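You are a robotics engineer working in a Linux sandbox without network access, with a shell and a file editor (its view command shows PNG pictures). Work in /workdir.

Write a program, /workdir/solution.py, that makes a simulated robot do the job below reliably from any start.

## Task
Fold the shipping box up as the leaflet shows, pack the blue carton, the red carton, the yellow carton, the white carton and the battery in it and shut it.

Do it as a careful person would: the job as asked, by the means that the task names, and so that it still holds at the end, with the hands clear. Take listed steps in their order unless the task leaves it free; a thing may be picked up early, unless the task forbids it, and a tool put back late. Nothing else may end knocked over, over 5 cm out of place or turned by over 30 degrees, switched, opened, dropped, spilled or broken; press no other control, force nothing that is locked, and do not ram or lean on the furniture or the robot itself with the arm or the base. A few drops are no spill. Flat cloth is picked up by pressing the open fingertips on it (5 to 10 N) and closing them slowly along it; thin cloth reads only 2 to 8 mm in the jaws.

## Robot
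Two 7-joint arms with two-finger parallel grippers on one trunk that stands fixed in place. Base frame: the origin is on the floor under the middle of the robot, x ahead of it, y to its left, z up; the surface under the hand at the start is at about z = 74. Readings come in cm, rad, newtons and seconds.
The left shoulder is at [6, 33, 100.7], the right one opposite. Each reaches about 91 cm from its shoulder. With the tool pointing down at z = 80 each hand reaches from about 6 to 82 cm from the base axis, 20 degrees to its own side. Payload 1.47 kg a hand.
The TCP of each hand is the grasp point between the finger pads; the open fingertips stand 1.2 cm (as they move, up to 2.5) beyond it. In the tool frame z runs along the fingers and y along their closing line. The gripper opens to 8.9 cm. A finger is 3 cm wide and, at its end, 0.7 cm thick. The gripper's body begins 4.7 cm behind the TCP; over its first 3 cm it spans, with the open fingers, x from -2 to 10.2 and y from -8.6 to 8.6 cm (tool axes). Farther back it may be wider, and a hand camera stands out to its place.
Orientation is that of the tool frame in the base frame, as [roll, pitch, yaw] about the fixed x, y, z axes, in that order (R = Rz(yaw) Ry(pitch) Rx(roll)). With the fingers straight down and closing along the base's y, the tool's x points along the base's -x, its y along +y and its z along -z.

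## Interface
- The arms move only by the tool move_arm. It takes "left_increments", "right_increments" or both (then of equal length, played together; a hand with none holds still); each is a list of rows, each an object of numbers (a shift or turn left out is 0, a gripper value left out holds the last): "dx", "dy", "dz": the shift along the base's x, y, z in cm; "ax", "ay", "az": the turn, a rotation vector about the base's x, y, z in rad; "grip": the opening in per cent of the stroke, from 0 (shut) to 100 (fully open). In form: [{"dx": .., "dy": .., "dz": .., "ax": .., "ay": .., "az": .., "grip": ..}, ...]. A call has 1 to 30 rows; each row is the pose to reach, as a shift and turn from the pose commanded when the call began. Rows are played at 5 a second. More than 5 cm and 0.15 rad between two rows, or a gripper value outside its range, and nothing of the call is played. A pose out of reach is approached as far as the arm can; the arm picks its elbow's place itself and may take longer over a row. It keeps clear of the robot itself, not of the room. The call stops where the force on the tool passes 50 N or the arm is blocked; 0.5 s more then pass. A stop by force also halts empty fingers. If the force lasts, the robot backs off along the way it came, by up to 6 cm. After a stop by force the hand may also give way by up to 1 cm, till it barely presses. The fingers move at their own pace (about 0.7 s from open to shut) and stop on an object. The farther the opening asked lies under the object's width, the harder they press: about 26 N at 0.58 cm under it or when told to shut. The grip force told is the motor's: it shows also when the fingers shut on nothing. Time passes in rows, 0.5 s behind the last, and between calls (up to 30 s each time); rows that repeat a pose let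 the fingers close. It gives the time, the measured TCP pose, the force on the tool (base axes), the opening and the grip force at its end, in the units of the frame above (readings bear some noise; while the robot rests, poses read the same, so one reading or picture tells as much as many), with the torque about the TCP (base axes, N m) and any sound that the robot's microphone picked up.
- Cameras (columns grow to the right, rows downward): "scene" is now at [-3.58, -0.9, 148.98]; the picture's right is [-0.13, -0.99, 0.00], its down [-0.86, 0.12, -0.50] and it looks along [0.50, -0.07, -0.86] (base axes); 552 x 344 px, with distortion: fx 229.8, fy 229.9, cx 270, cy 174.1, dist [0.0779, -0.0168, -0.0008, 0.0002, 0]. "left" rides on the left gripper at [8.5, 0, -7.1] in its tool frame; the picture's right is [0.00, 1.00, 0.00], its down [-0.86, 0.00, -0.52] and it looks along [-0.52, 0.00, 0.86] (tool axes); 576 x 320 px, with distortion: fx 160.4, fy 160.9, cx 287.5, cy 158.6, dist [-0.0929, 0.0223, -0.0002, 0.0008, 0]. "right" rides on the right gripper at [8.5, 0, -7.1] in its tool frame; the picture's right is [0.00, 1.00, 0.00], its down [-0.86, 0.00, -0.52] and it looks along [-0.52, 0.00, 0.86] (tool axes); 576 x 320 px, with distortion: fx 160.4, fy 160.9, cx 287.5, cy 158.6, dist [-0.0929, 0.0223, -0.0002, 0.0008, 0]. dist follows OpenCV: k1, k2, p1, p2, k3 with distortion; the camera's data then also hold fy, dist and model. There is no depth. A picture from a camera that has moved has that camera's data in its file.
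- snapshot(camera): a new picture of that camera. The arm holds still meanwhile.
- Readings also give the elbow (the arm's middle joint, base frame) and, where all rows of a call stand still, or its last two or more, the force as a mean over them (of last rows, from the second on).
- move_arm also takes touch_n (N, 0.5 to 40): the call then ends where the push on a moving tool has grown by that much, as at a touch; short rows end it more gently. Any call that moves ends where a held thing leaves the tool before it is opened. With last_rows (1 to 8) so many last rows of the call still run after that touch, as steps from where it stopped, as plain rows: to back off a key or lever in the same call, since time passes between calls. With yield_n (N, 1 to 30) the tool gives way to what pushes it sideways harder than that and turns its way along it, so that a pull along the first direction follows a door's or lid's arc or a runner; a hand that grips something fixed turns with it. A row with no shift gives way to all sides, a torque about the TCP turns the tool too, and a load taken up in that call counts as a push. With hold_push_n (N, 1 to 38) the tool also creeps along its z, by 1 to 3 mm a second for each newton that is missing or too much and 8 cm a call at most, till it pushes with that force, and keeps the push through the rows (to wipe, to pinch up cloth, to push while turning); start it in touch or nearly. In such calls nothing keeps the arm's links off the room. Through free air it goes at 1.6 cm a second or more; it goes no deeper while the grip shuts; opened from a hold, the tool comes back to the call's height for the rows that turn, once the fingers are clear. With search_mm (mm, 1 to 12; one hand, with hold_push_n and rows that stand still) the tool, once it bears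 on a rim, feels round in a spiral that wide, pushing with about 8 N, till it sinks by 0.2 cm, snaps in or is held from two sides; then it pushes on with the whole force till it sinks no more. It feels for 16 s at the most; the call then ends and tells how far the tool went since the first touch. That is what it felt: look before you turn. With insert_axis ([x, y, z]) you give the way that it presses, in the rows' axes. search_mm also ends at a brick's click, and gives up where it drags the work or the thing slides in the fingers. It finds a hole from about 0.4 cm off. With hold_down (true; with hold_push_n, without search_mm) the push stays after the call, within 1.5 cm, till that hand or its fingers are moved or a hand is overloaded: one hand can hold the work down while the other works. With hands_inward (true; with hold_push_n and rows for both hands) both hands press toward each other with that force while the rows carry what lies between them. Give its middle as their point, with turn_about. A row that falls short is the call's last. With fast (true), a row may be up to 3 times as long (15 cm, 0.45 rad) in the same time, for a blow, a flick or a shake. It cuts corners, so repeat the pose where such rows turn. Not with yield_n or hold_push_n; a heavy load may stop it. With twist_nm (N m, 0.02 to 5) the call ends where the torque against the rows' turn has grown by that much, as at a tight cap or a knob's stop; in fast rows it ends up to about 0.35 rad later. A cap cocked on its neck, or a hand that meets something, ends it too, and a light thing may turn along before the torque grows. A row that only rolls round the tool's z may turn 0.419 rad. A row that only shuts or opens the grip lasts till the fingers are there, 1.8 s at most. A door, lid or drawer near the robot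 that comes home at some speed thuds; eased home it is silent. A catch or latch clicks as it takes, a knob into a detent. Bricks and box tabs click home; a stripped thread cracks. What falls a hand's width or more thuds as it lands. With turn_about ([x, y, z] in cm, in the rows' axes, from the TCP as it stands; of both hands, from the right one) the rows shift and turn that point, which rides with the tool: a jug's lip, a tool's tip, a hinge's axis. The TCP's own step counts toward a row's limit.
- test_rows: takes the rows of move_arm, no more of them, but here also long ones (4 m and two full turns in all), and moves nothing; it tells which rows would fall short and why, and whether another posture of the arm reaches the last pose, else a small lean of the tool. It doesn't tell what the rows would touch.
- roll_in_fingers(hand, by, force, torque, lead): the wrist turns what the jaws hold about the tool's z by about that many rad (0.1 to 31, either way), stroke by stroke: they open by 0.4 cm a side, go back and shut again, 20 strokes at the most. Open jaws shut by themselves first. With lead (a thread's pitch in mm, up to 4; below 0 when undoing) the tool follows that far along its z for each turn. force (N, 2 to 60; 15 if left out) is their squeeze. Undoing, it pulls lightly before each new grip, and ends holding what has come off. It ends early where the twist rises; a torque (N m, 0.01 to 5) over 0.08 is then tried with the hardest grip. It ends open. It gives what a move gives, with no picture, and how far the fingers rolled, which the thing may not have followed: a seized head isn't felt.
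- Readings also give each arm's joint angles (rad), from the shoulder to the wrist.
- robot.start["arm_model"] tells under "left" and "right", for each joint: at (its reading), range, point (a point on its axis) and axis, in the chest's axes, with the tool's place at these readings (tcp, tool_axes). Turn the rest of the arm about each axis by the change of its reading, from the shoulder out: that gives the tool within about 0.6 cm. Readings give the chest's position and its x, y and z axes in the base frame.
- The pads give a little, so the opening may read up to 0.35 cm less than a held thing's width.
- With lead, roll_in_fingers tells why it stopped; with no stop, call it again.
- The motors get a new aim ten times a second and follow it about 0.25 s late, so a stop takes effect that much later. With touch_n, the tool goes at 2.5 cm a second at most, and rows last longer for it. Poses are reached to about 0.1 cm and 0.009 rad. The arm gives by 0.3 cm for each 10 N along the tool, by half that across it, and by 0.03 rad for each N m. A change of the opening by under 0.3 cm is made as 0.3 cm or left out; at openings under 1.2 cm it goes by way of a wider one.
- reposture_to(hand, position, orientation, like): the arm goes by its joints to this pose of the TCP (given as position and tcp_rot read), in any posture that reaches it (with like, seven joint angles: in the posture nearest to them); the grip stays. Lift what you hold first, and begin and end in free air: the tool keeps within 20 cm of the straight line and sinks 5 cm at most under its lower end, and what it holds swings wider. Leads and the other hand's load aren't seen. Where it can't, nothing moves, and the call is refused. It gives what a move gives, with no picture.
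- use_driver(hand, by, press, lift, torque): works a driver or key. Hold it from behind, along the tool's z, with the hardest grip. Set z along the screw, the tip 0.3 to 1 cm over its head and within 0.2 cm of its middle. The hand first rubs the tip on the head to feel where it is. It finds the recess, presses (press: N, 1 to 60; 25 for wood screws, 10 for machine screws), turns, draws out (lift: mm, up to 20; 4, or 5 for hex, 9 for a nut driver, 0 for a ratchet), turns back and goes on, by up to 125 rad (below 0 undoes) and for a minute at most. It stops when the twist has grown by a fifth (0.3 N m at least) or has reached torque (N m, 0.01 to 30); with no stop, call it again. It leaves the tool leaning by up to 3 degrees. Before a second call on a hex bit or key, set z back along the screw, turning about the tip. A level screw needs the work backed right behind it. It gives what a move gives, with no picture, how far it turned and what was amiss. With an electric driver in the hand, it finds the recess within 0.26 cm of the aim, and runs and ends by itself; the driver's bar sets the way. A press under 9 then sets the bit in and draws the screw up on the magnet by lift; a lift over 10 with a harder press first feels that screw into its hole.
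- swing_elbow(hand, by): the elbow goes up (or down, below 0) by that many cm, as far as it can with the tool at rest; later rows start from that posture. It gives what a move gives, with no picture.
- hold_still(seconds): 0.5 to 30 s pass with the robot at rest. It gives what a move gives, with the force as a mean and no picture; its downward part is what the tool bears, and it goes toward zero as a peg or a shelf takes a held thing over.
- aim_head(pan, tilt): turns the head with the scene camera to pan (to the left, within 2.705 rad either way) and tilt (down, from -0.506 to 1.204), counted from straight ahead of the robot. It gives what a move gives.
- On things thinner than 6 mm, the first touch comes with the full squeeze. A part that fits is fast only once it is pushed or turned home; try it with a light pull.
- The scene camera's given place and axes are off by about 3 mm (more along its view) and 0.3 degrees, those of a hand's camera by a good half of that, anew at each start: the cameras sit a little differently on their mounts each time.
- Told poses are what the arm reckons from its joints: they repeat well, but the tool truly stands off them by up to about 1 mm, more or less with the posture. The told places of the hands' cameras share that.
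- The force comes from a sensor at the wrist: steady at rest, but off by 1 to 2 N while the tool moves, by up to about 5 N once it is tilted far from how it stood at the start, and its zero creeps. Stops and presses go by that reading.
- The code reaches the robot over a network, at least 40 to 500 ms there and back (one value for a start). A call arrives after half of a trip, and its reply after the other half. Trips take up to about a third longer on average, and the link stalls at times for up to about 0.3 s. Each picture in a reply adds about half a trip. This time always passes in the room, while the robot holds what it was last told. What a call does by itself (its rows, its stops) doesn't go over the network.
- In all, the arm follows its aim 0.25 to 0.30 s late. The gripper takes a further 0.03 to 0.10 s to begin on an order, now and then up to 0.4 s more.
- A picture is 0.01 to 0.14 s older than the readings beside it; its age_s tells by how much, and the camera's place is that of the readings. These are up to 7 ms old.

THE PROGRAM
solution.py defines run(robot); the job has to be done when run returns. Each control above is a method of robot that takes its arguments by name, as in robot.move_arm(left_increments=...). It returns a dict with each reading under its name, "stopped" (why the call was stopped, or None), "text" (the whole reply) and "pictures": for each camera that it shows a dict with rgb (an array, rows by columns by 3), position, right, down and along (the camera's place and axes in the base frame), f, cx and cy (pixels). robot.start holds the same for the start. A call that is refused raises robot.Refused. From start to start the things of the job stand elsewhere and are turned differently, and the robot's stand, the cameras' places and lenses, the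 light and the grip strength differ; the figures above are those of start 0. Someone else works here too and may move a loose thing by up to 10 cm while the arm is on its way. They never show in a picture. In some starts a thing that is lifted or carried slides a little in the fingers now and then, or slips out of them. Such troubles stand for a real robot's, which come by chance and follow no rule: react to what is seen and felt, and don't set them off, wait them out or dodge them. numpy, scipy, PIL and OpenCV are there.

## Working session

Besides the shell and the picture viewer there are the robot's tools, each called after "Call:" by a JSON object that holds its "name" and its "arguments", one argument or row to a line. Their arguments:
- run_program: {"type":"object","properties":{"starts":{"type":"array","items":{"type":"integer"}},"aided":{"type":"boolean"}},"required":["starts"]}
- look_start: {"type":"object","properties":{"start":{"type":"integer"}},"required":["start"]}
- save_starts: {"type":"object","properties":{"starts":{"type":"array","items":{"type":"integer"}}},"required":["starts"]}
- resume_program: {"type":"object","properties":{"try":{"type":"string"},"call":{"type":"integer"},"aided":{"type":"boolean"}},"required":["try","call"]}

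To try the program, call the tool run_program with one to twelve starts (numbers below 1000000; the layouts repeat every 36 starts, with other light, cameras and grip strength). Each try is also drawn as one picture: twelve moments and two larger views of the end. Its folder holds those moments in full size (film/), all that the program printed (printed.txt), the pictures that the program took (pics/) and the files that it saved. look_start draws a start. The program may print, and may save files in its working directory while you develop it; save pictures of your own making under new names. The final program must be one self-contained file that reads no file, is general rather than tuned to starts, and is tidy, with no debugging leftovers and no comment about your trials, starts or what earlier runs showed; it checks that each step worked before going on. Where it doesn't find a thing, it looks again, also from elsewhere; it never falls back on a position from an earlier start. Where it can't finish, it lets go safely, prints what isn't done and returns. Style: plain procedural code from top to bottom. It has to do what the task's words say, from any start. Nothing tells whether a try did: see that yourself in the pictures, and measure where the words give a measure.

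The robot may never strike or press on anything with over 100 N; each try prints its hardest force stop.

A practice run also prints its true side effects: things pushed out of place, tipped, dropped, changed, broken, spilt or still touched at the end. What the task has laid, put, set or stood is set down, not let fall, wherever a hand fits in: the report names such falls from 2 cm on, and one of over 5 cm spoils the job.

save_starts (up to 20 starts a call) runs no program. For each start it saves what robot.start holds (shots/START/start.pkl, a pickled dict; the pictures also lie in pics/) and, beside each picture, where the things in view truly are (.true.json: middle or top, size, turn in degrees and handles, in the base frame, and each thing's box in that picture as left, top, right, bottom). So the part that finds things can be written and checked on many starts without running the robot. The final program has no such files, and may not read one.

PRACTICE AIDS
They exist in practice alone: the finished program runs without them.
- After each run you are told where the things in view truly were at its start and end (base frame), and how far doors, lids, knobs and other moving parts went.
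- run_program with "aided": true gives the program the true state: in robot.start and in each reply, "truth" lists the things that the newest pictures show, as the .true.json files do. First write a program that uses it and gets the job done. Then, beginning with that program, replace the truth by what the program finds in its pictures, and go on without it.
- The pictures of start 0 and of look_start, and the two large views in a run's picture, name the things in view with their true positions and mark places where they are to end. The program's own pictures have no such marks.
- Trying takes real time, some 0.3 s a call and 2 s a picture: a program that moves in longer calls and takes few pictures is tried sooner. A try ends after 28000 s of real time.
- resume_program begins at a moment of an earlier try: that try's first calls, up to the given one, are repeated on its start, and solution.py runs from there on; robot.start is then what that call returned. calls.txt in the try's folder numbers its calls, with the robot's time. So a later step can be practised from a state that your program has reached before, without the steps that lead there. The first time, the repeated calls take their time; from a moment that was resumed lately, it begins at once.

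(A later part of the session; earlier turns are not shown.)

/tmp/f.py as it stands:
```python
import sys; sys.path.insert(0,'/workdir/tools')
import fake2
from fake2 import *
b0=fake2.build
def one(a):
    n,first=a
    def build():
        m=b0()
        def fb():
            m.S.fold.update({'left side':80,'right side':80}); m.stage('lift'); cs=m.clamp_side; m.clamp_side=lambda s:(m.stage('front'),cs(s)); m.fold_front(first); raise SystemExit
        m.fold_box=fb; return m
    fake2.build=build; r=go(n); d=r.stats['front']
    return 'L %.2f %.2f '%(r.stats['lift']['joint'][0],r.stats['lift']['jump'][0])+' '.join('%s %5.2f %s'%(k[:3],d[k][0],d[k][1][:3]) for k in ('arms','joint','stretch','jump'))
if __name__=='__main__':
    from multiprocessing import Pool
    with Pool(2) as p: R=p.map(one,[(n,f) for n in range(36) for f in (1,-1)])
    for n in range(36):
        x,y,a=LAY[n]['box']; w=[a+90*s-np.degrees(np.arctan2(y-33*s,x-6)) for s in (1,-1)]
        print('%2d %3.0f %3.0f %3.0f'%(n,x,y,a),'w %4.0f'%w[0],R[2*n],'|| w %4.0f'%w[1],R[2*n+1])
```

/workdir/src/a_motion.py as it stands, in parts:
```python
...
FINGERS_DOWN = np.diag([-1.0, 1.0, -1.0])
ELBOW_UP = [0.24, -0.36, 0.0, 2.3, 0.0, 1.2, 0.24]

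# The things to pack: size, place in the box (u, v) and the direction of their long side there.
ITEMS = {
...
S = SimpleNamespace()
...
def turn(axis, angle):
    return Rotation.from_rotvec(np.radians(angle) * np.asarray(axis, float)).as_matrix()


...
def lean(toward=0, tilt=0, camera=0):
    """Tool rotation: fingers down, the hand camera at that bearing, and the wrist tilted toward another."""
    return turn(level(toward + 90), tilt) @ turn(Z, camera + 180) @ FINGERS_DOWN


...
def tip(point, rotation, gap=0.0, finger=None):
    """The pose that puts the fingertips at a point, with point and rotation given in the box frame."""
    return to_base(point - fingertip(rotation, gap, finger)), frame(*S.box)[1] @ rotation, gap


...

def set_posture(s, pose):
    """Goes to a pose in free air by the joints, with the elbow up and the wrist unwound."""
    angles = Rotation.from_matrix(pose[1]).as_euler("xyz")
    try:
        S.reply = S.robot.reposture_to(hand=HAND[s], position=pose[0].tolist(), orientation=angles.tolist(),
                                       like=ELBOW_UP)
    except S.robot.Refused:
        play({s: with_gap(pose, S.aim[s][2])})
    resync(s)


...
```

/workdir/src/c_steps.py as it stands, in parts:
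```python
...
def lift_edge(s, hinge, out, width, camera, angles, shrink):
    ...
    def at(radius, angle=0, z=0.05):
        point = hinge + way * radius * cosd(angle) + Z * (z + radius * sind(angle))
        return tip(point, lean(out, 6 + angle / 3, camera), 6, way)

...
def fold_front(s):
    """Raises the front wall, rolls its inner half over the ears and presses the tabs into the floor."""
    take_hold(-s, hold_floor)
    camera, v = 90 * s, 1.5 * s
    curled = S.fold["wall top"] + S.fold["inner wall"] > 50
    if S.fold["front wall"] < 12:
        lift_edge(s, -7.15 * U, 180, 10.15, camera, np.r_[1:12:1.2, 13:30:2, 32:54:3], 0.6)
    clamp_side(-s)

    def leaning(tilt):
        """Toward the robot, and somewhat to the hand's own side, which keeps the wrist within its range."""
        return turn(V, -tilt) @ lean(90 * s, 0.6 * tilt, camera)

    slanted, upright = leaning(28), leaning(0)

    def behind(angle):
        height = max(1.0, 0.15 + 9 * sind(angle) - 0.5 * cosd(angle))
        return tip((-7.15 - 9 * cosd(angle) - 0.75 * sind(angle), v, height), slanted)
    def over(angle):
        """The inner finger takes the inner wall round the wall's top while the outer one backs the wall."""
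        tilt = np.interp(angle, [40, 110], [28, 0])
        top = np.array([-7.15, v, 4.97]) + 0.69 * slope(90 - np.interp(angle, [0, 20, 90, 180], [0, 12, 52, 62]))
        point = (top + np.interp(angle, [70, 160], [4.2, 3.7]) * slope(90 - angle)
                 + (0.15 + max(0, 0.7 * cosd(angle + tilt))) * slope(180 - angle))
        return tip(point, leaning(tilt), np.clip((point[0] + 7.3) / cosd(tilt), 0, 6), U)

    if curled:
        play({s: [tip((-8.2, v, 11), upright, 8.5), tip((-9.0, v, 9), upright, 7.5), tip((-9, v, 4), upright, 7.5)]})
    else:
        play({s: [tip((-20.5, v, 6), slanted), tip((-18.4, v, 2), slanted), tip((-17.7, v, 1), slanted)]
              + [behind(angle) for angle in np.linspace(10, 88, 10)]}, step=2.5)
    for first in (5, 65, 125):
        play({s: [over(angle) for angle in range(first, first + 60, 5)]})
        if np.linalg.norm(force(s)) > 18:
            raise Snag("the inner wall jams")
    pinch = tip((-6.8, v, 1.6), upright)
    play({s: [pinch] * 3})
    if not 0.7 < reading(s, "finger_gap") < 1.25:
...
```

```bash
cd /workdir; python - <<'E'
import re
p='src/c_steps.py'; s=open(p).read()
s=s.replace('''    def leaning(tilt):
        """Toward the robot, and somewhat to the hand's own side, which keeps the wrist within its range."""
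        return turn(V, -tilt) @ lean(90 * s, 0.6 * tilt, camera)

    slanted, upright = leaning(28), leaning(0)

    def behind(angle):
        height = max(1.0, 0.15''','''    slanted, upright = lean(180, 28, camera), lean(camera=camera)

    def behind(angle):
        height = max(0.7, 0.15''')
s=s.replace("return tip(point, leaning(tilt), np.clip","return tip(point, lean(180, tilt, camera), np.clip")
s=s.replace('''    if S.fold["front wall"] < 12:
''','''    set_posture(s, tip((-15, 4 * s, 13), lean(180, 15, camera)), ELBOW_IN)
    if S.fold["front wall"] < 12:
''')
s=s.replace("tip((-18.4, v, 2), slanted), tip((-17.7, v, 1), slanted)]","tip((-18.4, v, 2), slanted), tip((-17.7, v, 0.7), slanted)]")
open(p,'w').write(s)
p='src/a_motion.py'; s=open(p).read()
s=s.replace("ELBOW_UP = [0.24, -0.36, 0.0, 2.3, 0.0, 1.2, 0.24]\n","ELBOW_UP = [0.24, -0.36, 0.0, 2.3, 0.0, 1.2, 0.24]\nELBOW_IN = [1.5, 0.5, -0.8, 2.3, 0.65, 0.55, 1.8]\n")
s=s.replace("def set_posture(s, pose):","def set_posture(s, pose, like=ELBOW_UP):").replace('''orientation=angles.tolist(),
                                       like=ELBOW_UP)''','''orientation=angles.tolist(), like=like)''')
open(p,'w').write(s)
E
export OMP_NUM_THREADS=1; python /tmp/f.py
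```

```text
 0  50  -1 -20 w  108 L 0.46 -0.39 arm  2.23 cam joi  0.00 l1 str 21.49 l jum -0.58 l5 || w -147 L 0.26 -0.24 arm  1.16 wri joi  0.08 r7 str 16.04 l jum -0.21 l7
 1  39  -0  15 w  150 L 0.00 -0.16 arm  2.03 wri joi  0.08 l1 str 26.01 r jum -0.23 l3 || w -120 L 0.00 -0.25 arm  2.25 knu joi  0.00 r7 str 29.82 l jum -0.45 l5
 2  41  -1  28 w  162 L 0.00 -0.16 arm  0.11 wri joi  0.00 l7 str 22.82 l jum -0.17 r7 || w -104 L 0.18 -0.35 arm  2.24 knu joi  0.00 r4 str 29.46 l jum -1.35 r3
 3  48  -8  -9 w  125 L 0.17 -0.43 arm  2.23 cam joi  0.28 l1 str 17.82 l jum -0.24 r5 || w -130 L 0.01 -0.47 arm  2.22 knu joi  0.00 r1 str 14.96 l jum -0.29 r5
 4  50   6  -6 w  116 L 0.28 -0.41 arm  2.23 cam joi  0.00 l1 str 16.71 r jum -0.48 l5 || w -137 L 0.42 -0.30 arm  1.74 wri joi  0.31 r7 str 17.38 r jum -0.19 l5
 5  58  -2   2 w  126 L 0.69 -0.26 arm  2.23 cam joi  0.62 l7 str 12.85 r jum -0.20 r5 || w -119 L 0.44 -0.47 arm  2.23 knu joi  0.45 r4 str 11.48 l jum -0.23 l5
 6  49   8 -10 w  111 L 0.11 -0.39 arm  2.23 cam joi  0.00 l1 str 17.39 r jum -0.70 l2 || w -144 L 0.35 -0.18 arm  0.84 wri joi  0.21 r7 str 16.74 r jum -0.17 l5
 7  50   9  29 w  148 L 0.20 -0.30 arm  1.61 wri joi  0.00 l7 str 10.20 r jum -0.21 r7 || w -105 L 0.63 -0.41 arm  2.23 knu joi  0.24 r1 str 16.49 r jum -0.47 r1
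 8  44   0   2 w  133 L 0.00 -0.22 arm  2.24 cam joi  0.00 l1 str 24.07 r jum -0.65 l2 || w -129 L 0.00 -0.21 arm  2.23 knu joi  0.00 r1 str 24.64 l jum -0.26 l5
 9  56   6 -20 w   98 L 0.29 -0.43 arm -4.35 wri joi  0.00 l1 str  6.68 l jum -0.93 l5 || w -148 L 0.43 -0.15 arm -0.32 for joi  0.23 r7 str 11.71 r jum -0.21 l5
10  52  -1 -20 w  107 L 0.55 -0.52 arm  2.23 cam joi  0.03 l1 str 20.09 l jum -0.51 l1 || w -145 L 0.30 -0.21 arm  1.16 wri joi  0.13 r7 str 14.08 l jum -0.22 l5
11  58  -2  -1 w  123 L 0.63 -0.37 arm  2.25 cam joi  0.58 l4 str 13.22 r jum -0.23 r5 || w -122 L 0.00 -0.33 arm  2.23 knu joi  0.00 r1 str 11.52 l jum -0.92 r3
12  45   8  -3 w  119 L 0.00 -0.24 arm  2.23 cam joi  0.00 l1 str 18.90 r jum -1.16 l6 || w -139 L 0.21 -0.30 arm  1.85 wri joi  0.21 r7 str 19.15 r jum -0.19 l7
13  54 -14  15 w  149 L 0.41 -0.13 arm -1.64 wri joi  0.22 l7 str  7.94 l jum -0.18 r5 || w  -96 L 0.25 -0.51 arm -3.79 wri joi  0.00 r1 str  9.65 l jum -0.50 r7
14  52  -3 -18 w  110 L 0.55 -0.43 arm  2.23 cam joi  0.17 l1 str 18.96 l jum -0.39 l1 || w -142 L 0.34 -0.30 arm  1.70 wri joi  0.16 r7 str 13.45 l jum -0.22 l5
15  54   9  21 w  138 L 0.30 -0.37 arm  2.06 wri joi  0.20 l7 str  8.52 r jum -0.22 r7 || w -110 L 0.00 -0.50 arm  2.23 knu joi  0.00 r1 str 14.32 r jum -0.68 r3
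16  61 -20  -8 w  126 L 0.93 -0.11 arm  0.88 wri joi  0.79 l4 str  0.96 l jum -0.15 r5 || w -112 L 0.23 -0.35 arm -8.29 too joi  0.00 l4 str  0.04 l jum -1.03 l7
17  51   6 -12 w  109 L 0.37 -0.44 arm  2.23 cam joi  0.00 l1 str 16.73 r jum -0.52 l1 || w -142 L 0.39 -0.17 arm  0.92 wri joi  0.25 r7 str 16.29 r jum -0.20 l5
18  57  -4 -28 w   98 L 0.73 -0.34 arm  2.23 cam joi  0.36 l4 str 14.81 l jum -0.84 l1 || w -148 L 0.35 -0.19 arm  0.49 wri joi  0.18 r7 str  7.25 l jum -0.21 l7
19  57   8  -9 w  107 L 0.54 -0.54 arm  2.23 cam joi  0.21 l1 str 10.40 r jum -0.49 l1 || w -138 L 0.61 -0.17 arm  0.82 wri joi  0.43 r7 str 10.80 r jum -0.20 l5
20  45 -12 -10 w  129 L 0.15 -0.36 arm  2.23 cam joi  0.26 l1 str 17.42 l jum -0.27 r5 || w -129 L 0.00 -0.18 arm  2.24 knu joi  0.00 r1 str 15.24 l jum -1.08 r2
21  47   8 -20 w  101 L 0.00 -0.37 arm  2.23 cam joi  0.00 l1 str 19.29 r jum -0.55 l6 || w -155 L 0.22 -0.14 arm -0.88 for joi  0.04 r7 str 16.30 r jum -0.17 l7
22  46  -0  19 w  148 L 0.22 -0.25 arm  1.23 wri joi  0.01 l7 str 19.23 r jum -0.18 r7 || w -110 L 0.14 -0.47 arm  2.23 knu joi  0.00 r1 str 22.47 r jum -0.80 r2
23  49  -4   1 w  132 L 0.13 -0.38 arm  2.23 cam joi  0.27 l1 str 20.37 l jum -0.20 r5 || w -124 L 0.04 -0.40 arm  2.23 knu joi  0.00 r1 str 18.62 l jum -0.32 r5
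24  50 -12   2 w  138 L 0.50 -0.16 arm  1.16 wri joi  0.37 l7 str 13.79 l jum -0.17 r7 || w -114 L 0.10 -0.47 arm  2.23 knu joi  0.00 r1 str 13.27 l jum -0.76 r2
25  51  -5 -39 w   91 L 0.57 -0.34 arm  0.43 wri joi  0.00 l1 str  9.70 l jum -0.87 l5 || w -161 L 0.10 -0.18 arm -0.79 for joi  0.00 r7 str  9.94 l jum -0.22 l7
26  43  -6  -5 w  132 L 0.00 -0.27 arm  2.23 cam joi  0.04 l1 str 22.38 l jum -0.25 r5 || w -131 L 0.00 -0.16 arm  2.23 knu joi  0.00 r1 str 20.73 l jum -0.94 r2
27  46  -1  -3 w  127 L 0.00 -0.31 arm  2.24 cam joi  0.00 l1 str 23.33 r jum -0.53 l5 || w -132 L 0.00 -0.32 arm  2.23 knu joi  0.02 r1 str 21.86 l jum -0.21 l5
28  58   0   1 w  123 L 0.56 -0.41 arm  2.23 cam joi  0.57 l4 str 11.88 r jum -0.20 r5 || w -121 L 0.00 -0.46 arm  2.23 knu joi  0.00 r1 str 12.17 l jum -0.80 r3
29  46   4  -9 w  117 L 0.12 -0.47 arm  2.23 cam joi  0.00 l1 str 21.39 r jum -1.27 l6 || w -141 L 0.15 -0.33 arm  1.83 wri joi  0.15 r7 str 21.30 r jum -0.18 l5
30  46  -5  -1 w  133 L 0.06 -0.39 arm  2.23 cam joi  0.19 l1 str 21.10 l jum -0.22 r5 || w -126 L 0.00 -0.29 arm  2.24 knu joi  0.00 r1 str 19.51 l jum -1.18 r2
31  48  -5  19 w  151 L 0.22 -0.16 arm  0.26 wri joi  0.07 l7 str 18.86 l jum -0.18 r7 || w -105 L 0.04 -0.40 arm  2.23 knu joi  0.00 r1 str 20.96 l jum -0.61 r2
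32  45 -10  15 w  152 L 0.23 -0.14 arm -0.13 wri joi  0.07 l7 str 17.26 l jum -0.17 r7 || w -106 L 0.14 -0.17 arm  2.24 knu joi  0.00 r4 str 19.61 l jum -0.96 r3
33  56  -8  16 w  145 L 0.48 -0.15 arm -0.15 wri joi  0.29 l7 str 10.67 l jum -0.21 r5 || w -100 L 0.31 -0.48 arm  2.23 knu joi  0.00 r1 str 11.71 l jum -0.64 r3
34  50   6 -34 w   87 L 0.36 -0.53 arm -5.76 knu joi  0.00 l7 str 17.93 l jum -0.84 l3 || w -166 L 0.11 -0.15 arm -3.07 for joi  0.00 r7 str 12.86 r jum -0.22 l7
35  56   6 -32 w   86 L 0.38 -0.39 arm  2.24 cam joi  0.20 l4 str 15.15 r jum -0.90 l1 || w -160 L 0.21 -0.17 arm -3.01 for joi  0.02 r7 str 11.02 r jum -0.22 l7
```

```bash
cd /workdir; python - <<'E'
p='src/c_steps.py'; s=open(p).read()
s=s.replace('''    set_posture(s, tip((-15, 4 * s, 13), lean(180, 15, camera)), ELBOW_IN)
''','')
s=s.replace("lean(180, 28, camera), lean(camera=camera)","lean(180, 18, camera), lean(camera=camera)").replace("[40, 110], [28, 0]","[40, 110], [18, 0]")
s=s.replace("lean(out, 6 + angle / 3, camera)","lean(out, 6 + angle / 4.5, camera)")
open(p,'w').write(s)
p='src/a_motion.py'; s=open(p).read()
s=s.replace("ELBOW_IN = [1.5, 0.5, -0.8, 2.3, 0.65, 0.55, 1.8]\n","")
open(p,'w').write(s)
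E
export OMP_NUM_THREADS=1; python /tmp/f.py
```

```text
 0  50  -1 -20 w  108 L 0.57 -0.20 arm  2.23 cam joi  0.02 l7 str 22.01 l jum -0.50 l5 || w -147 L 0.00 -0.22 arm  1.16 wri joi  0.00 r7 str 16.04 l jum -0.21 r1
 1  39  -0  15 w  150 L 0.00 -1.51 arm  2.05 wri joi  0.00 l7 str 26.01 r jum -0.26 l5 || w -120 L 0.29 -0.26 arm  2.25 knu joi  0.15 r4 str 29.82 l jum -0.45 l5
 2  41  -1  28 w  162 L 0.00 -1.46 arm  0.15 wri joi  0.00 l7 str 23.12 r jum -0.17 r7 || w -104 L 0.29 -0.35 arm  2.25 knu joi  0.00 r4 str 29.46 l jum -0.73 l1
 3  48  -8  -9 w  125 L 0.19 -0.19 arm  2.23 cam joi  0.00 l7 str 18.32 l jum -0.53 l3 || w -130 L 0.09 -0.20 arm  2.23 knu joi  0.00 r7 str 14.96 l jum -0.50 r1
 4  50   6  -6 w  116 L 0.49 -0.21 arm  2.23 cam joi  0.00 l7 str 16.71 r jum -0.90 l1 || w -137 L 0.00 -0.20 arm  1.75 wri joi  0.00 r7 str 17.69 r jum -0.31 r1
 5  58  -2   2 w  126 L 0.29 -0.21 arm  2.23 cam joi  0.00 l7 str 12.85 r jum -0.20 r5 || w -119 L 0.44 -0.21 arm  2.23 knu joi  0.03 r7 str 11.48 l jum -0.23 l5
 6  49   8 -10 w  111 L 0.39 -0.19 arm  2.23 cam joi  0.11 l4 str 17.39 r jum -0.39 l1 || w -144 L 0.00 -0.21 arm  0.84 wri joi  0.00 r7 str 17.06 r jum -0.22 r1
 7  50   9  29 w  148 L 0.00 -0.28 arm  1.61 wri joi  0.00 l7 str 10.20 r jum -0.21 r7 || w -105 L 0.63 -0.21 arm  2.23 knu joi  0.28 r7 str 16.65 r jum -0.37 l5
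 8  44   0   2 w  133 L 0.00 -0.22 arm  2.23 cam joi  0.00 l7 str 24.07 r jum -0.42 l1 || w -129 L 0.03 -0.24 arm  2.23 knu joi  0.00 r7 str 24.64 l jum -0.50 r1
 9  56   6 -20 w   98 L 0.59 -0.21 arm  2.23 cam joi  0.27 l4 str 13.27 r jum -0.42 l5 || w -148 L 0.00 -0.22 arm -0.56 for joi  0.00 r7 str 12.14 r jum -0.21 l5
10  52  -1 -20 w  107 L 0.63 -0.20 arm  2.23 cam joi  0.11 l7 str 20.32 l jum -0.40 l5 || w -145 L 0.00 -0.22 arm  1.16 wri joi  0.00 r7 str 14.08 l jum -0.23 r1
11  58  -2  -1 w  123 L 0.35 -0.20 arm  2.23 cam joi  0.01 l7 str 13.22 r jum -0.23 r5 || w -122 L 0.35 -0.21 arm  2.23 knu joi  0.00 r7 str 11.52 l jum -0.20 l5
12  45   8  -3 w  119 L 0.35 -0.20 arm  2.23 cam joi  0.13 l4 str 18.90 r jum -0.29 r5 || w -139 L 0.00 -0.20 arm  1.88 wri joi  0.00 r7 str 19.34 r jum -0.31 r1
13  54 -14  15 w  149 L 0.00 -0.19 arm -2.04 wri joi  0.00 l7 str  8.32 l jum -0.18 r5 || w  -96 L 0.41 -0.22 arm  2.24 knu joi  0.10 r4 str  9.65 l jum -0.58 r3
14  52  -3 -18 w  110 L 0.65 -0.19 arm  2.23 cam joi  0.08 l7 str 19.26 l jum -0.29 r5 || w -142 L 0.00 -0.22 arm  1.70 wri joi  0.00 r7 str 13.45 l jum -0.31 r1
15  54   9  21 w  138 L 0.00 -0.23 arm  2.07 wri joi  0.00 l7 str  8.52 r jum -0.51 l1 || w -110 L 0.66 -0.19 arm  2.23 knu joi  0.27 r7 str 14.26 r jum -0.27 l5
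16  61 -20  -8 w  126 L 0.50 -0.17 arm  0.90 wri joi  0.32 l7 str  1.09 l jum -0.15 r5 || w -112 L 0.62 -0.31 arm -8.29 too joi  0.00 l4 str  0.04 l jum -1.03 l7
17  51   6 -12 w  109 L 0.50 -0.21 arm  2.23 cam joi  0.00 l7 str 16.73 r jum -0.48 l5 || w -142 L 0.00 -0.22 arm  0.92 wri joi  0.00 r7 str 16.63 r jum -0.22 r1
18  57  -4 -28 w   98 L 0.79 -0.20 arm  2.23 cam joi  0.46 l4 str 14.81 l jum -0.37 r5 || w -148 L 0.00 -0.23 arm  0.47 for joi  0.00 r7 str  7.25 l jum -0.21 l7
19  57   8  -9 w  107 L 0.62 -0.21 arm  2.23 cam joi  0.15 l7 str 10.40 r jum -0.27 l5 || w -138 L 0.10 -0.20 arm  0.82 wri joi  0.00 r7 str 11.30 r jum -0.20 l5
20  45 -12 -10 w  129 L 0.08 -0.20 arm  2.23 cam joi  0.00 l7 str 17.82 l jum -0.72 l1 || w -129 L 0.12 -0.19 arm  2.23 knu joi  0.21 r4 str 15.24 l jum -0.27 r5
21  47   8 -20 w  101 L 0.29 -0.20 arm  2.23 cam joi  0.00 l4 str 19.29 r jum -0.50 r5 || w -155 L 0.00 -0.48 arm -1.02 for joi  0.00 r7 str 16.50 r jum -0.17 l7
22  46  -0  19 w  148 L 0.00 -0.25 arm  1.23 wri joi  0.00 l7 str 19.23 r jum -0.18 l1 || w -110 L 0.47 -0.20 arm  2.23 knu joi  0.19 r4 str 24.54 l jum -0.52 r1
23  49  -4   1 w  132 L 0.03 -0.20 arm  2.23 cam joi  0.00 l7 str 20.52 l jum -0.92 l1 || w -124 L 0.26 -0.20 arm  2.23 knu joi  0.00 r7 str 18.62 l jum -0.68 r1
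24  50 -12   2 w  138 L 0.00 -0.20 arm  1.16 wri joi  0.00 l7 str 14.23 l jum -0.23 l1 || w -114 L 0.38 -0.20 arm  2.23 knu joi  0.12 r4 str 13.27 l jum -0.34 r1
25  51  -5 -39 w   91 L 0.64 -0.18 arm  2.23 cam joi  0.33 l4 str 18.35 l jum -0.64 r5 || w -161 L 0.00 -0.54 arm -1.10 for joi  0.00 r7 str  9.94 l jum -0.22 l7
26  43  -6  -5 w  132 L 0.00 -0.20 arm  2.23 cam joi  0.00 l7 str 22.58 l jum -1.57 l1 || w -131 L 0.00 -0.29 arm  2.23 knu joi  0.15 r7 str 20.73 l jum -0.26 r5
27  46  -1  -3 w  127 L 0.13 -0.20 arm  2.23 cam joi  0.00 l7 str 23.33 r jum -0.76 l1 || w -132 L 0.00 -0.20 arm  2.23 knu joi  0.00 r7 str 21.86 l jum -0.46 r1
28  58   0   1 w  123 L 0.34 -0.21 arm  2.23 cam joi  0.00 l7 str 11.88 r jum -0.20 r5 || w -121 L 0.38 -0.21 arm  2.23 knu joi  0.03 r7 str 12.17 l jum -0.23 l5
29  46   4  -9 w  117 L 0.44 -0.20 arm  2.23 cam joi  0.19 l4 str 21.39 r jum -0.37 l1 || w -141 L 0.00 -0.20 arm  1.83 wri joi  0.00 r7 str 21.43 r jum -0.32 r1
30  46  -5  -1 w  133 L 0.00 -0.19 arm  2.23 cam joi  0.00 l7 str 21.25 l jum -0.83 l1 || w -126 L 0.16 -0.23 arm  2.23 knu joi  0.00 r7 str 19.51 l jum -0.39 r1
31  48  -5  19 w  151 L 0.00 -0.33 arm  0.27 wri joi  0.00 l7 str 19.07 l jum -0.18 r7 || w -105 L 0.38 -0.18 arm  2.23 knu joi  0.09 r4 str 20.96 l jum -0.42 r1
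32  45 -10  15 w  152 L 0.00 -0.42 arm -0.10 wri joi  0.00 l7 str 17.46 l jum -0.17 r7 || w -106 L 0.24 -0.18 arm  2.22 knu joi  0.00 r4 str 19.61 l jum -0.59 r5
33  56  -8  16 w  145 L 0.00 -0.20 arm -0.30 wri joi  0.00 l7 str 11.13 l jum -0.21 r5 || w -100 L 0.57 -0.21 arm  2.23 knu joi  0.25 r4 str 11.71 l jum -0.43 r5
34  50   6 -34 w   87 L 0.40 -0.18 arm  2.23 cam joi  0.11 l4 str 19.68 r jum -0.76 r5 || w -166 L 0.00 -0.43 arm -3.52 for joi  0.00 r7 str 14.16 r jum -0.22 l7
35  56   6 -32 w   86 L 0.56 -0.19 arm  2.23 cam joi  0.26 l4 str 15.15 r jum -0.52 r5 || w -160 L 0.00 -0.27 arm -3.79 for joi  0.00 r7 str 11.20 l jum -0.22 l7
```

```bash
cd /workdir; cp src/c_steps.py /tmp/c_out.py; python - <<'E'
p='src/c_steps.py'; s=open(p).read()
s=s.replace("camera, v = 90 * s, 1.5 * s","camera, v = -90 * s, 2.5 * s")
s=s.replace("slanted, upright = lean(180, 18, camera), lean(camera=camera)","slanted, upright = lean(180, 25, camera), lean(90 * s, 15, camera)")
s=s.replace("tilt = np.interp(angle, [40, 110], [18, 0])","tilt = np.interp(angle, [40, 110], [25, 0])")
s=s.replace("return tip(point, lean(180, tilt, camera), np.clip","return tip(point, turn(V, -tilt) @ lean(90 * s, 15 - 0.6 * tilt, camera), np.clip")
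s=s.replace("lean(out, 6 + angle / 4.5, camera)","lean(out, 6 + angle / 3, camera)")
open(p,'w').write(s)
E
export OMP_NUM_THREADS=1; python /tmp/f.py
```

```text
 0  50  -1 -20 w  108 L 0.52 -0.18 arm  0.35 cam joi  0.23 l4 str 22.44 r jum -0.34 r5 || w -147 L 0.66 -0.15 arm  0.35 too joi  0.68 l4 str 16.04 l jum -0.21 l7
 1  39  -0  15 w  150 L 0.38 -0.15 arm  0.36 cam joi  0.37 r4 str 26.01 r jum -0.19 r7 || w -120 L 0.33 -0.25 arm  0.37 too joi  0.08 r4 str 29.82 l jum -0.45 l5
 2  41  -1  28 w  162 L 0.43 -0.16 arm  0.36 cam joi  0.41 r4 str 23.12 r jum -0.17 r7 || w -104 L 0.23 -0.35 arm  0.37 too joi  0.00 r4 str 28.88 r jum -0.98 r3
 3  48  -8  -9 w  125 L 0.61 -0.18 arm  0.35 cam joi  0.48 r4 str 22.82 l jum -0.24 r5 || w -130 L 0.51 -0.15 arm  0.35 too joi  0.33 r4 str 14.96 l jum -0.21 l5
 4  50   6  -6 w  116 L 0.49 -0.14 arm  0.35 cam joi  0.22 l4 str 16.71 r jum -0.28 r5 || w -137 L 0.72 -0.17 arm  0.35 too joi  0.65 l4 str 19.94 l jum -0.19 l5
 5  58  -2   2 w  126 L 0.95 -0.16 arm  0.35 cam joi  0.70 l4 str 12.85 r jum -0.20 r5 || w -119 L 0.78 -0.15 arm  0.35 too joi  0.51 r4 str 11.48 l jum -0.23 l5
 6  49   8 -10 w  111 L 0.36 -0.14 arm  0.35 cam joi  0.06 l4 str 17.39 r jum -0.52 l5 || w -144 L 0.65 -0.17 arm  0.35 too joi  0.59 l4 str 21.67 l jum -0.17 l5
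 7  50   9  29 w  148 L 0.58 -0.17 arm  0.35 cam joi  0.60 l4 str 10.20 r jum -0.21 r7 || w -105 L 0.63 -0.21 arm  0.35 too joi  0.38 l4 str 18.47 r jum -0.37 l5
 8  44   0   2 w  133 L 0.48 -0.18 arm  0.35 cam joi  0.43 l4 str 24.07 r jum -0.22 r5 || w -129 L 0.47 -0.19 arm  0.35 too joi  0.36 r4 str 24.64 l jum -0.26 l5
 9  56   6 -20 w   98 L 0.52 -0.13 arm  0.35 cam joi  0.22 l4 str 13.27 r jum -0.78 l1 || w -148 L 0.92 -0.15 arm  0.35 too joi  0.85 l4 str 12.69 l jum -0.21 l5
10  52  -1 -20 w  107 L 0.57 -0.16 arm  0.35 cam joi  0.29 l4 str 20.77 r jum -0.33 r5 || w -145 L 0.72 -0.15 arm  0.35 too joi  0.75 l4 str 14.08 l jum -0.22 l5
11  58  -2  -1 w  123 L 0.90 -0.16 arm  0.35 cam joi  0.63 l4 str 13.22 r jum -0.23 r5 || w -122 L 0.82 -0.16 arm  0.35 too joi  0.56 r4 str 11.52 l jum -0.20 l5
12  45   8  -3 w  119 L 0.33 -0.15 arm  0.33 cam joi  0.08 l4 str 18.90 r jum -0.33 l5 || w -139 L 0.53 -0.18 arm  0.36 too joi  0.48 l4 str 25.31 r jum -0.19 l7
13  54 -14  15 w  149 L 0.83 -0.13 arm  0.35 cam joi  0.77 r4 str 11.99 l jum -0.18 r5 || w  -96 L 0.34 -0.12 arm  0.35 too joi  0.02 r4 str  9.65 l jum -0.78 r5
14  52  -3 -18 w  110 L 0.63 -0.16 arm  0.35 cam joi  0.36 l4 str 21.02 r jum -0.29 r5 || w -142 L 0.71 -0.15 arm  0.35 too joi  0.73 r4 str 13.45 l jum -0.22 l5
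15  54   9  21 w  138 L 0.70 -0.16 arm  0.35 cam joi  0.62 l4 str  8.52 r jum -0.22 r7 || w -110 L 0.77 -0.16 arm  0.35 too joi  0.53 r4 str 16.73 r jum -0.27 l5
16  61 -20  -8 w  126 L 1.08 -0.11 arm  0.35 cam joi  0.95 r4 str  5.53 l jum -0.15 r5 || w -112 L 0.60 -0.31 arm -7.94 wri joi  0.00 l4 str  0.04 l jum -1.03 l7
17  51   6 -12 w  109 L 0.46 -0.14 arm  0.35 cam joi  0.17 l4 str 16.73 r jum -0.35 l5 || w -142 L 0.76 -0.17 arm  0.35 too joi  0.68 l4 str 18.26 l jum -0.20 l5
18  57  -4 -28 w   98 L 0.71 -0.14 arm  0.35 cam joi  0.41 l4 str 15.35 l jum -0.48 l5 || w -148 L 0.87 -0.19 arm  0.35 too joi  0.92 r4 str  7.25 l jum -0.21 l7
19  57   8  -9 w  107 L 0.57 -0.13 arm  0.35 cam joi  0.30 l4 str 10.40 r jum -0.29 l5 || w -138 L 0.94 -0.17 arm  0.35 too joi  0.86 l4 str 14.30 l jum -0.20 l5
20  45 -12 -10 w  129 L 0.49 -0.20 arm  0.35 cam joi  0.31 r4 str 22.87 l jum -0.27 r5 || w -129 L 0.36 -0.14 arm  0.35 too joi  0.18 r4 str 15.24 l jum -0.31 r5
21  47   8 -20 w  101 L 0.23 -0.12 arm  0.35 cam joi  0.00 l4 str 19.29 r jum -0.94 l3 || w -155 L 0.60 -0.14 arm  0.35 too joi  0.54 l4 str 17.99 r jum -0.17 l7
22  46  -0  19 w  148 L 0.58 -0.14 arm  0.35 cam joi  0.58 r4 str 19.23 r jum -0.18 r7 || w -110 L 0.44 -0.20 arm  0.35 too joi  0.15 r4 str 24.54 l jum -0.39 r5
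23  49  -4   1 w  132 L 0.67 -0.17 arm  0.35 cam joi  0.58 l4 str 21.62 r jum -0.20 r5 || w -124 L 0.55 -0.16 arm  0.35 too joi  0.32 r4 str 18.62 l jum -0.25 l5
24  50 -12   2 w  138 L 0.66 -0.16 arm  0.35 cam joi  0.61 r4 str 20.12 l jum -0.17 r7 || w -114 L 0.36 -0.13 arm  0.35 too joi  0.07 r4 str 13.27 l jum -0.42 r5
25  51  -5 -39 w   91 L 0.55 -0.16 arm  0.35 cam joi  0.23 l4 str 17.71 l jum -0.64 r5 || w -161 L 0.67 -0.18 arm  0.35 too joi  0.73 r4 str  9.94 l jum -0.22 l7
26  43  -6  -5 w  132 L 0.46 -0.20 arm  0.35 cam joi  0.34 r4 str 28.16 l jum -0.25 r5 || w -131 L 0.37 -0.16 arm  0.34 too joi  0.25 r4 str 20.73 l jum -0.25 r5
27  46  -1  -3 w  127 L 0.54 -0.18 arm  0.35 cam joi  0.38 l4 str 23.33 r jum -0.25 r5 || w -132 L 0.53 -0.17 arm  0.35 too joi  0.45 r4 str 21.86 l jum -0.21 l5
28  58   0   1 w  123 L 0.88 -0.16 arm  0.35 cam joi  0.62 l4 str 11.88 r jum -0.20 r5 || w -121 L 0.86 -0.16 arm  0.35 too joi  0.59 r4 str 12.17 l jum -0.23 l5
29  46   4  -9 w  117 L 0.42 -0.17 arm  0.35 cam joi  0.15 l4 str 21.39 r jum -0.32 l5 || w -141 L 0.60 -0.17 arm  0.35 too joi  0.54 l4 str 22.48 l jum -0.18 l5
30  46  -5  -1 w  133 L 0.57 -0.18 arm  0.35 cam joi  0.50 r4 str 24.78 r jum -0.22 r5 || w -126 L 0.47 -0.16 arm  0.35 too joi  0.26 r4 str 19.51 l jum -0.25 l5
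31  48  -5  19 w  151 L 0.64 -0.14 arm  0.35 cam joi  0.57 r4 str 20.17 r jum -0.18 r7 || w -105 L 0.34 -0.16 arm  0.35 too joi  0.03 r4 str 20.96 l jum -0.75 r3
32  45 -10  15 w  152 L 0.52 -0.14 arm  0.36 cam joi  0.47 r4 str 19.58 l jum -0.17 r7 || w -106 L 0.19 -0.13 arm  0.32 too joi  0.00 r4 str 19.61 l jum -0.79 r6
33  56  -8  16 w  145 L 0.91 -0.15 arm  0.35 cam joi  0.84 r4 str 13.90 r jum -0.21 r5 || w -100 L 0.50 -0.12 arm  0.35 too joi  0.22 r4 str 11.71 l jum -0.58 r5
34  50   6 -34 w   87 L 0.30 -0.13 arm  0.35 cam joi  0.00 l4 str 19.68 r jum -0.76 r5 || w -166 L 0.71 -0.15 arm -0.88 for joi  0.64 l4 str 13.48 r jum -0.22 l7
35  56   6 -32 w   86 L 0.47 -0.14 arm  0.35 cam joi  0.20 l4 str 15.15 r jum -0.83 l3 || w -160 L 0.91 -0.17 arm -1.57 for joi  0.83 l4 str 11.20 l jum -0.22 l7
```

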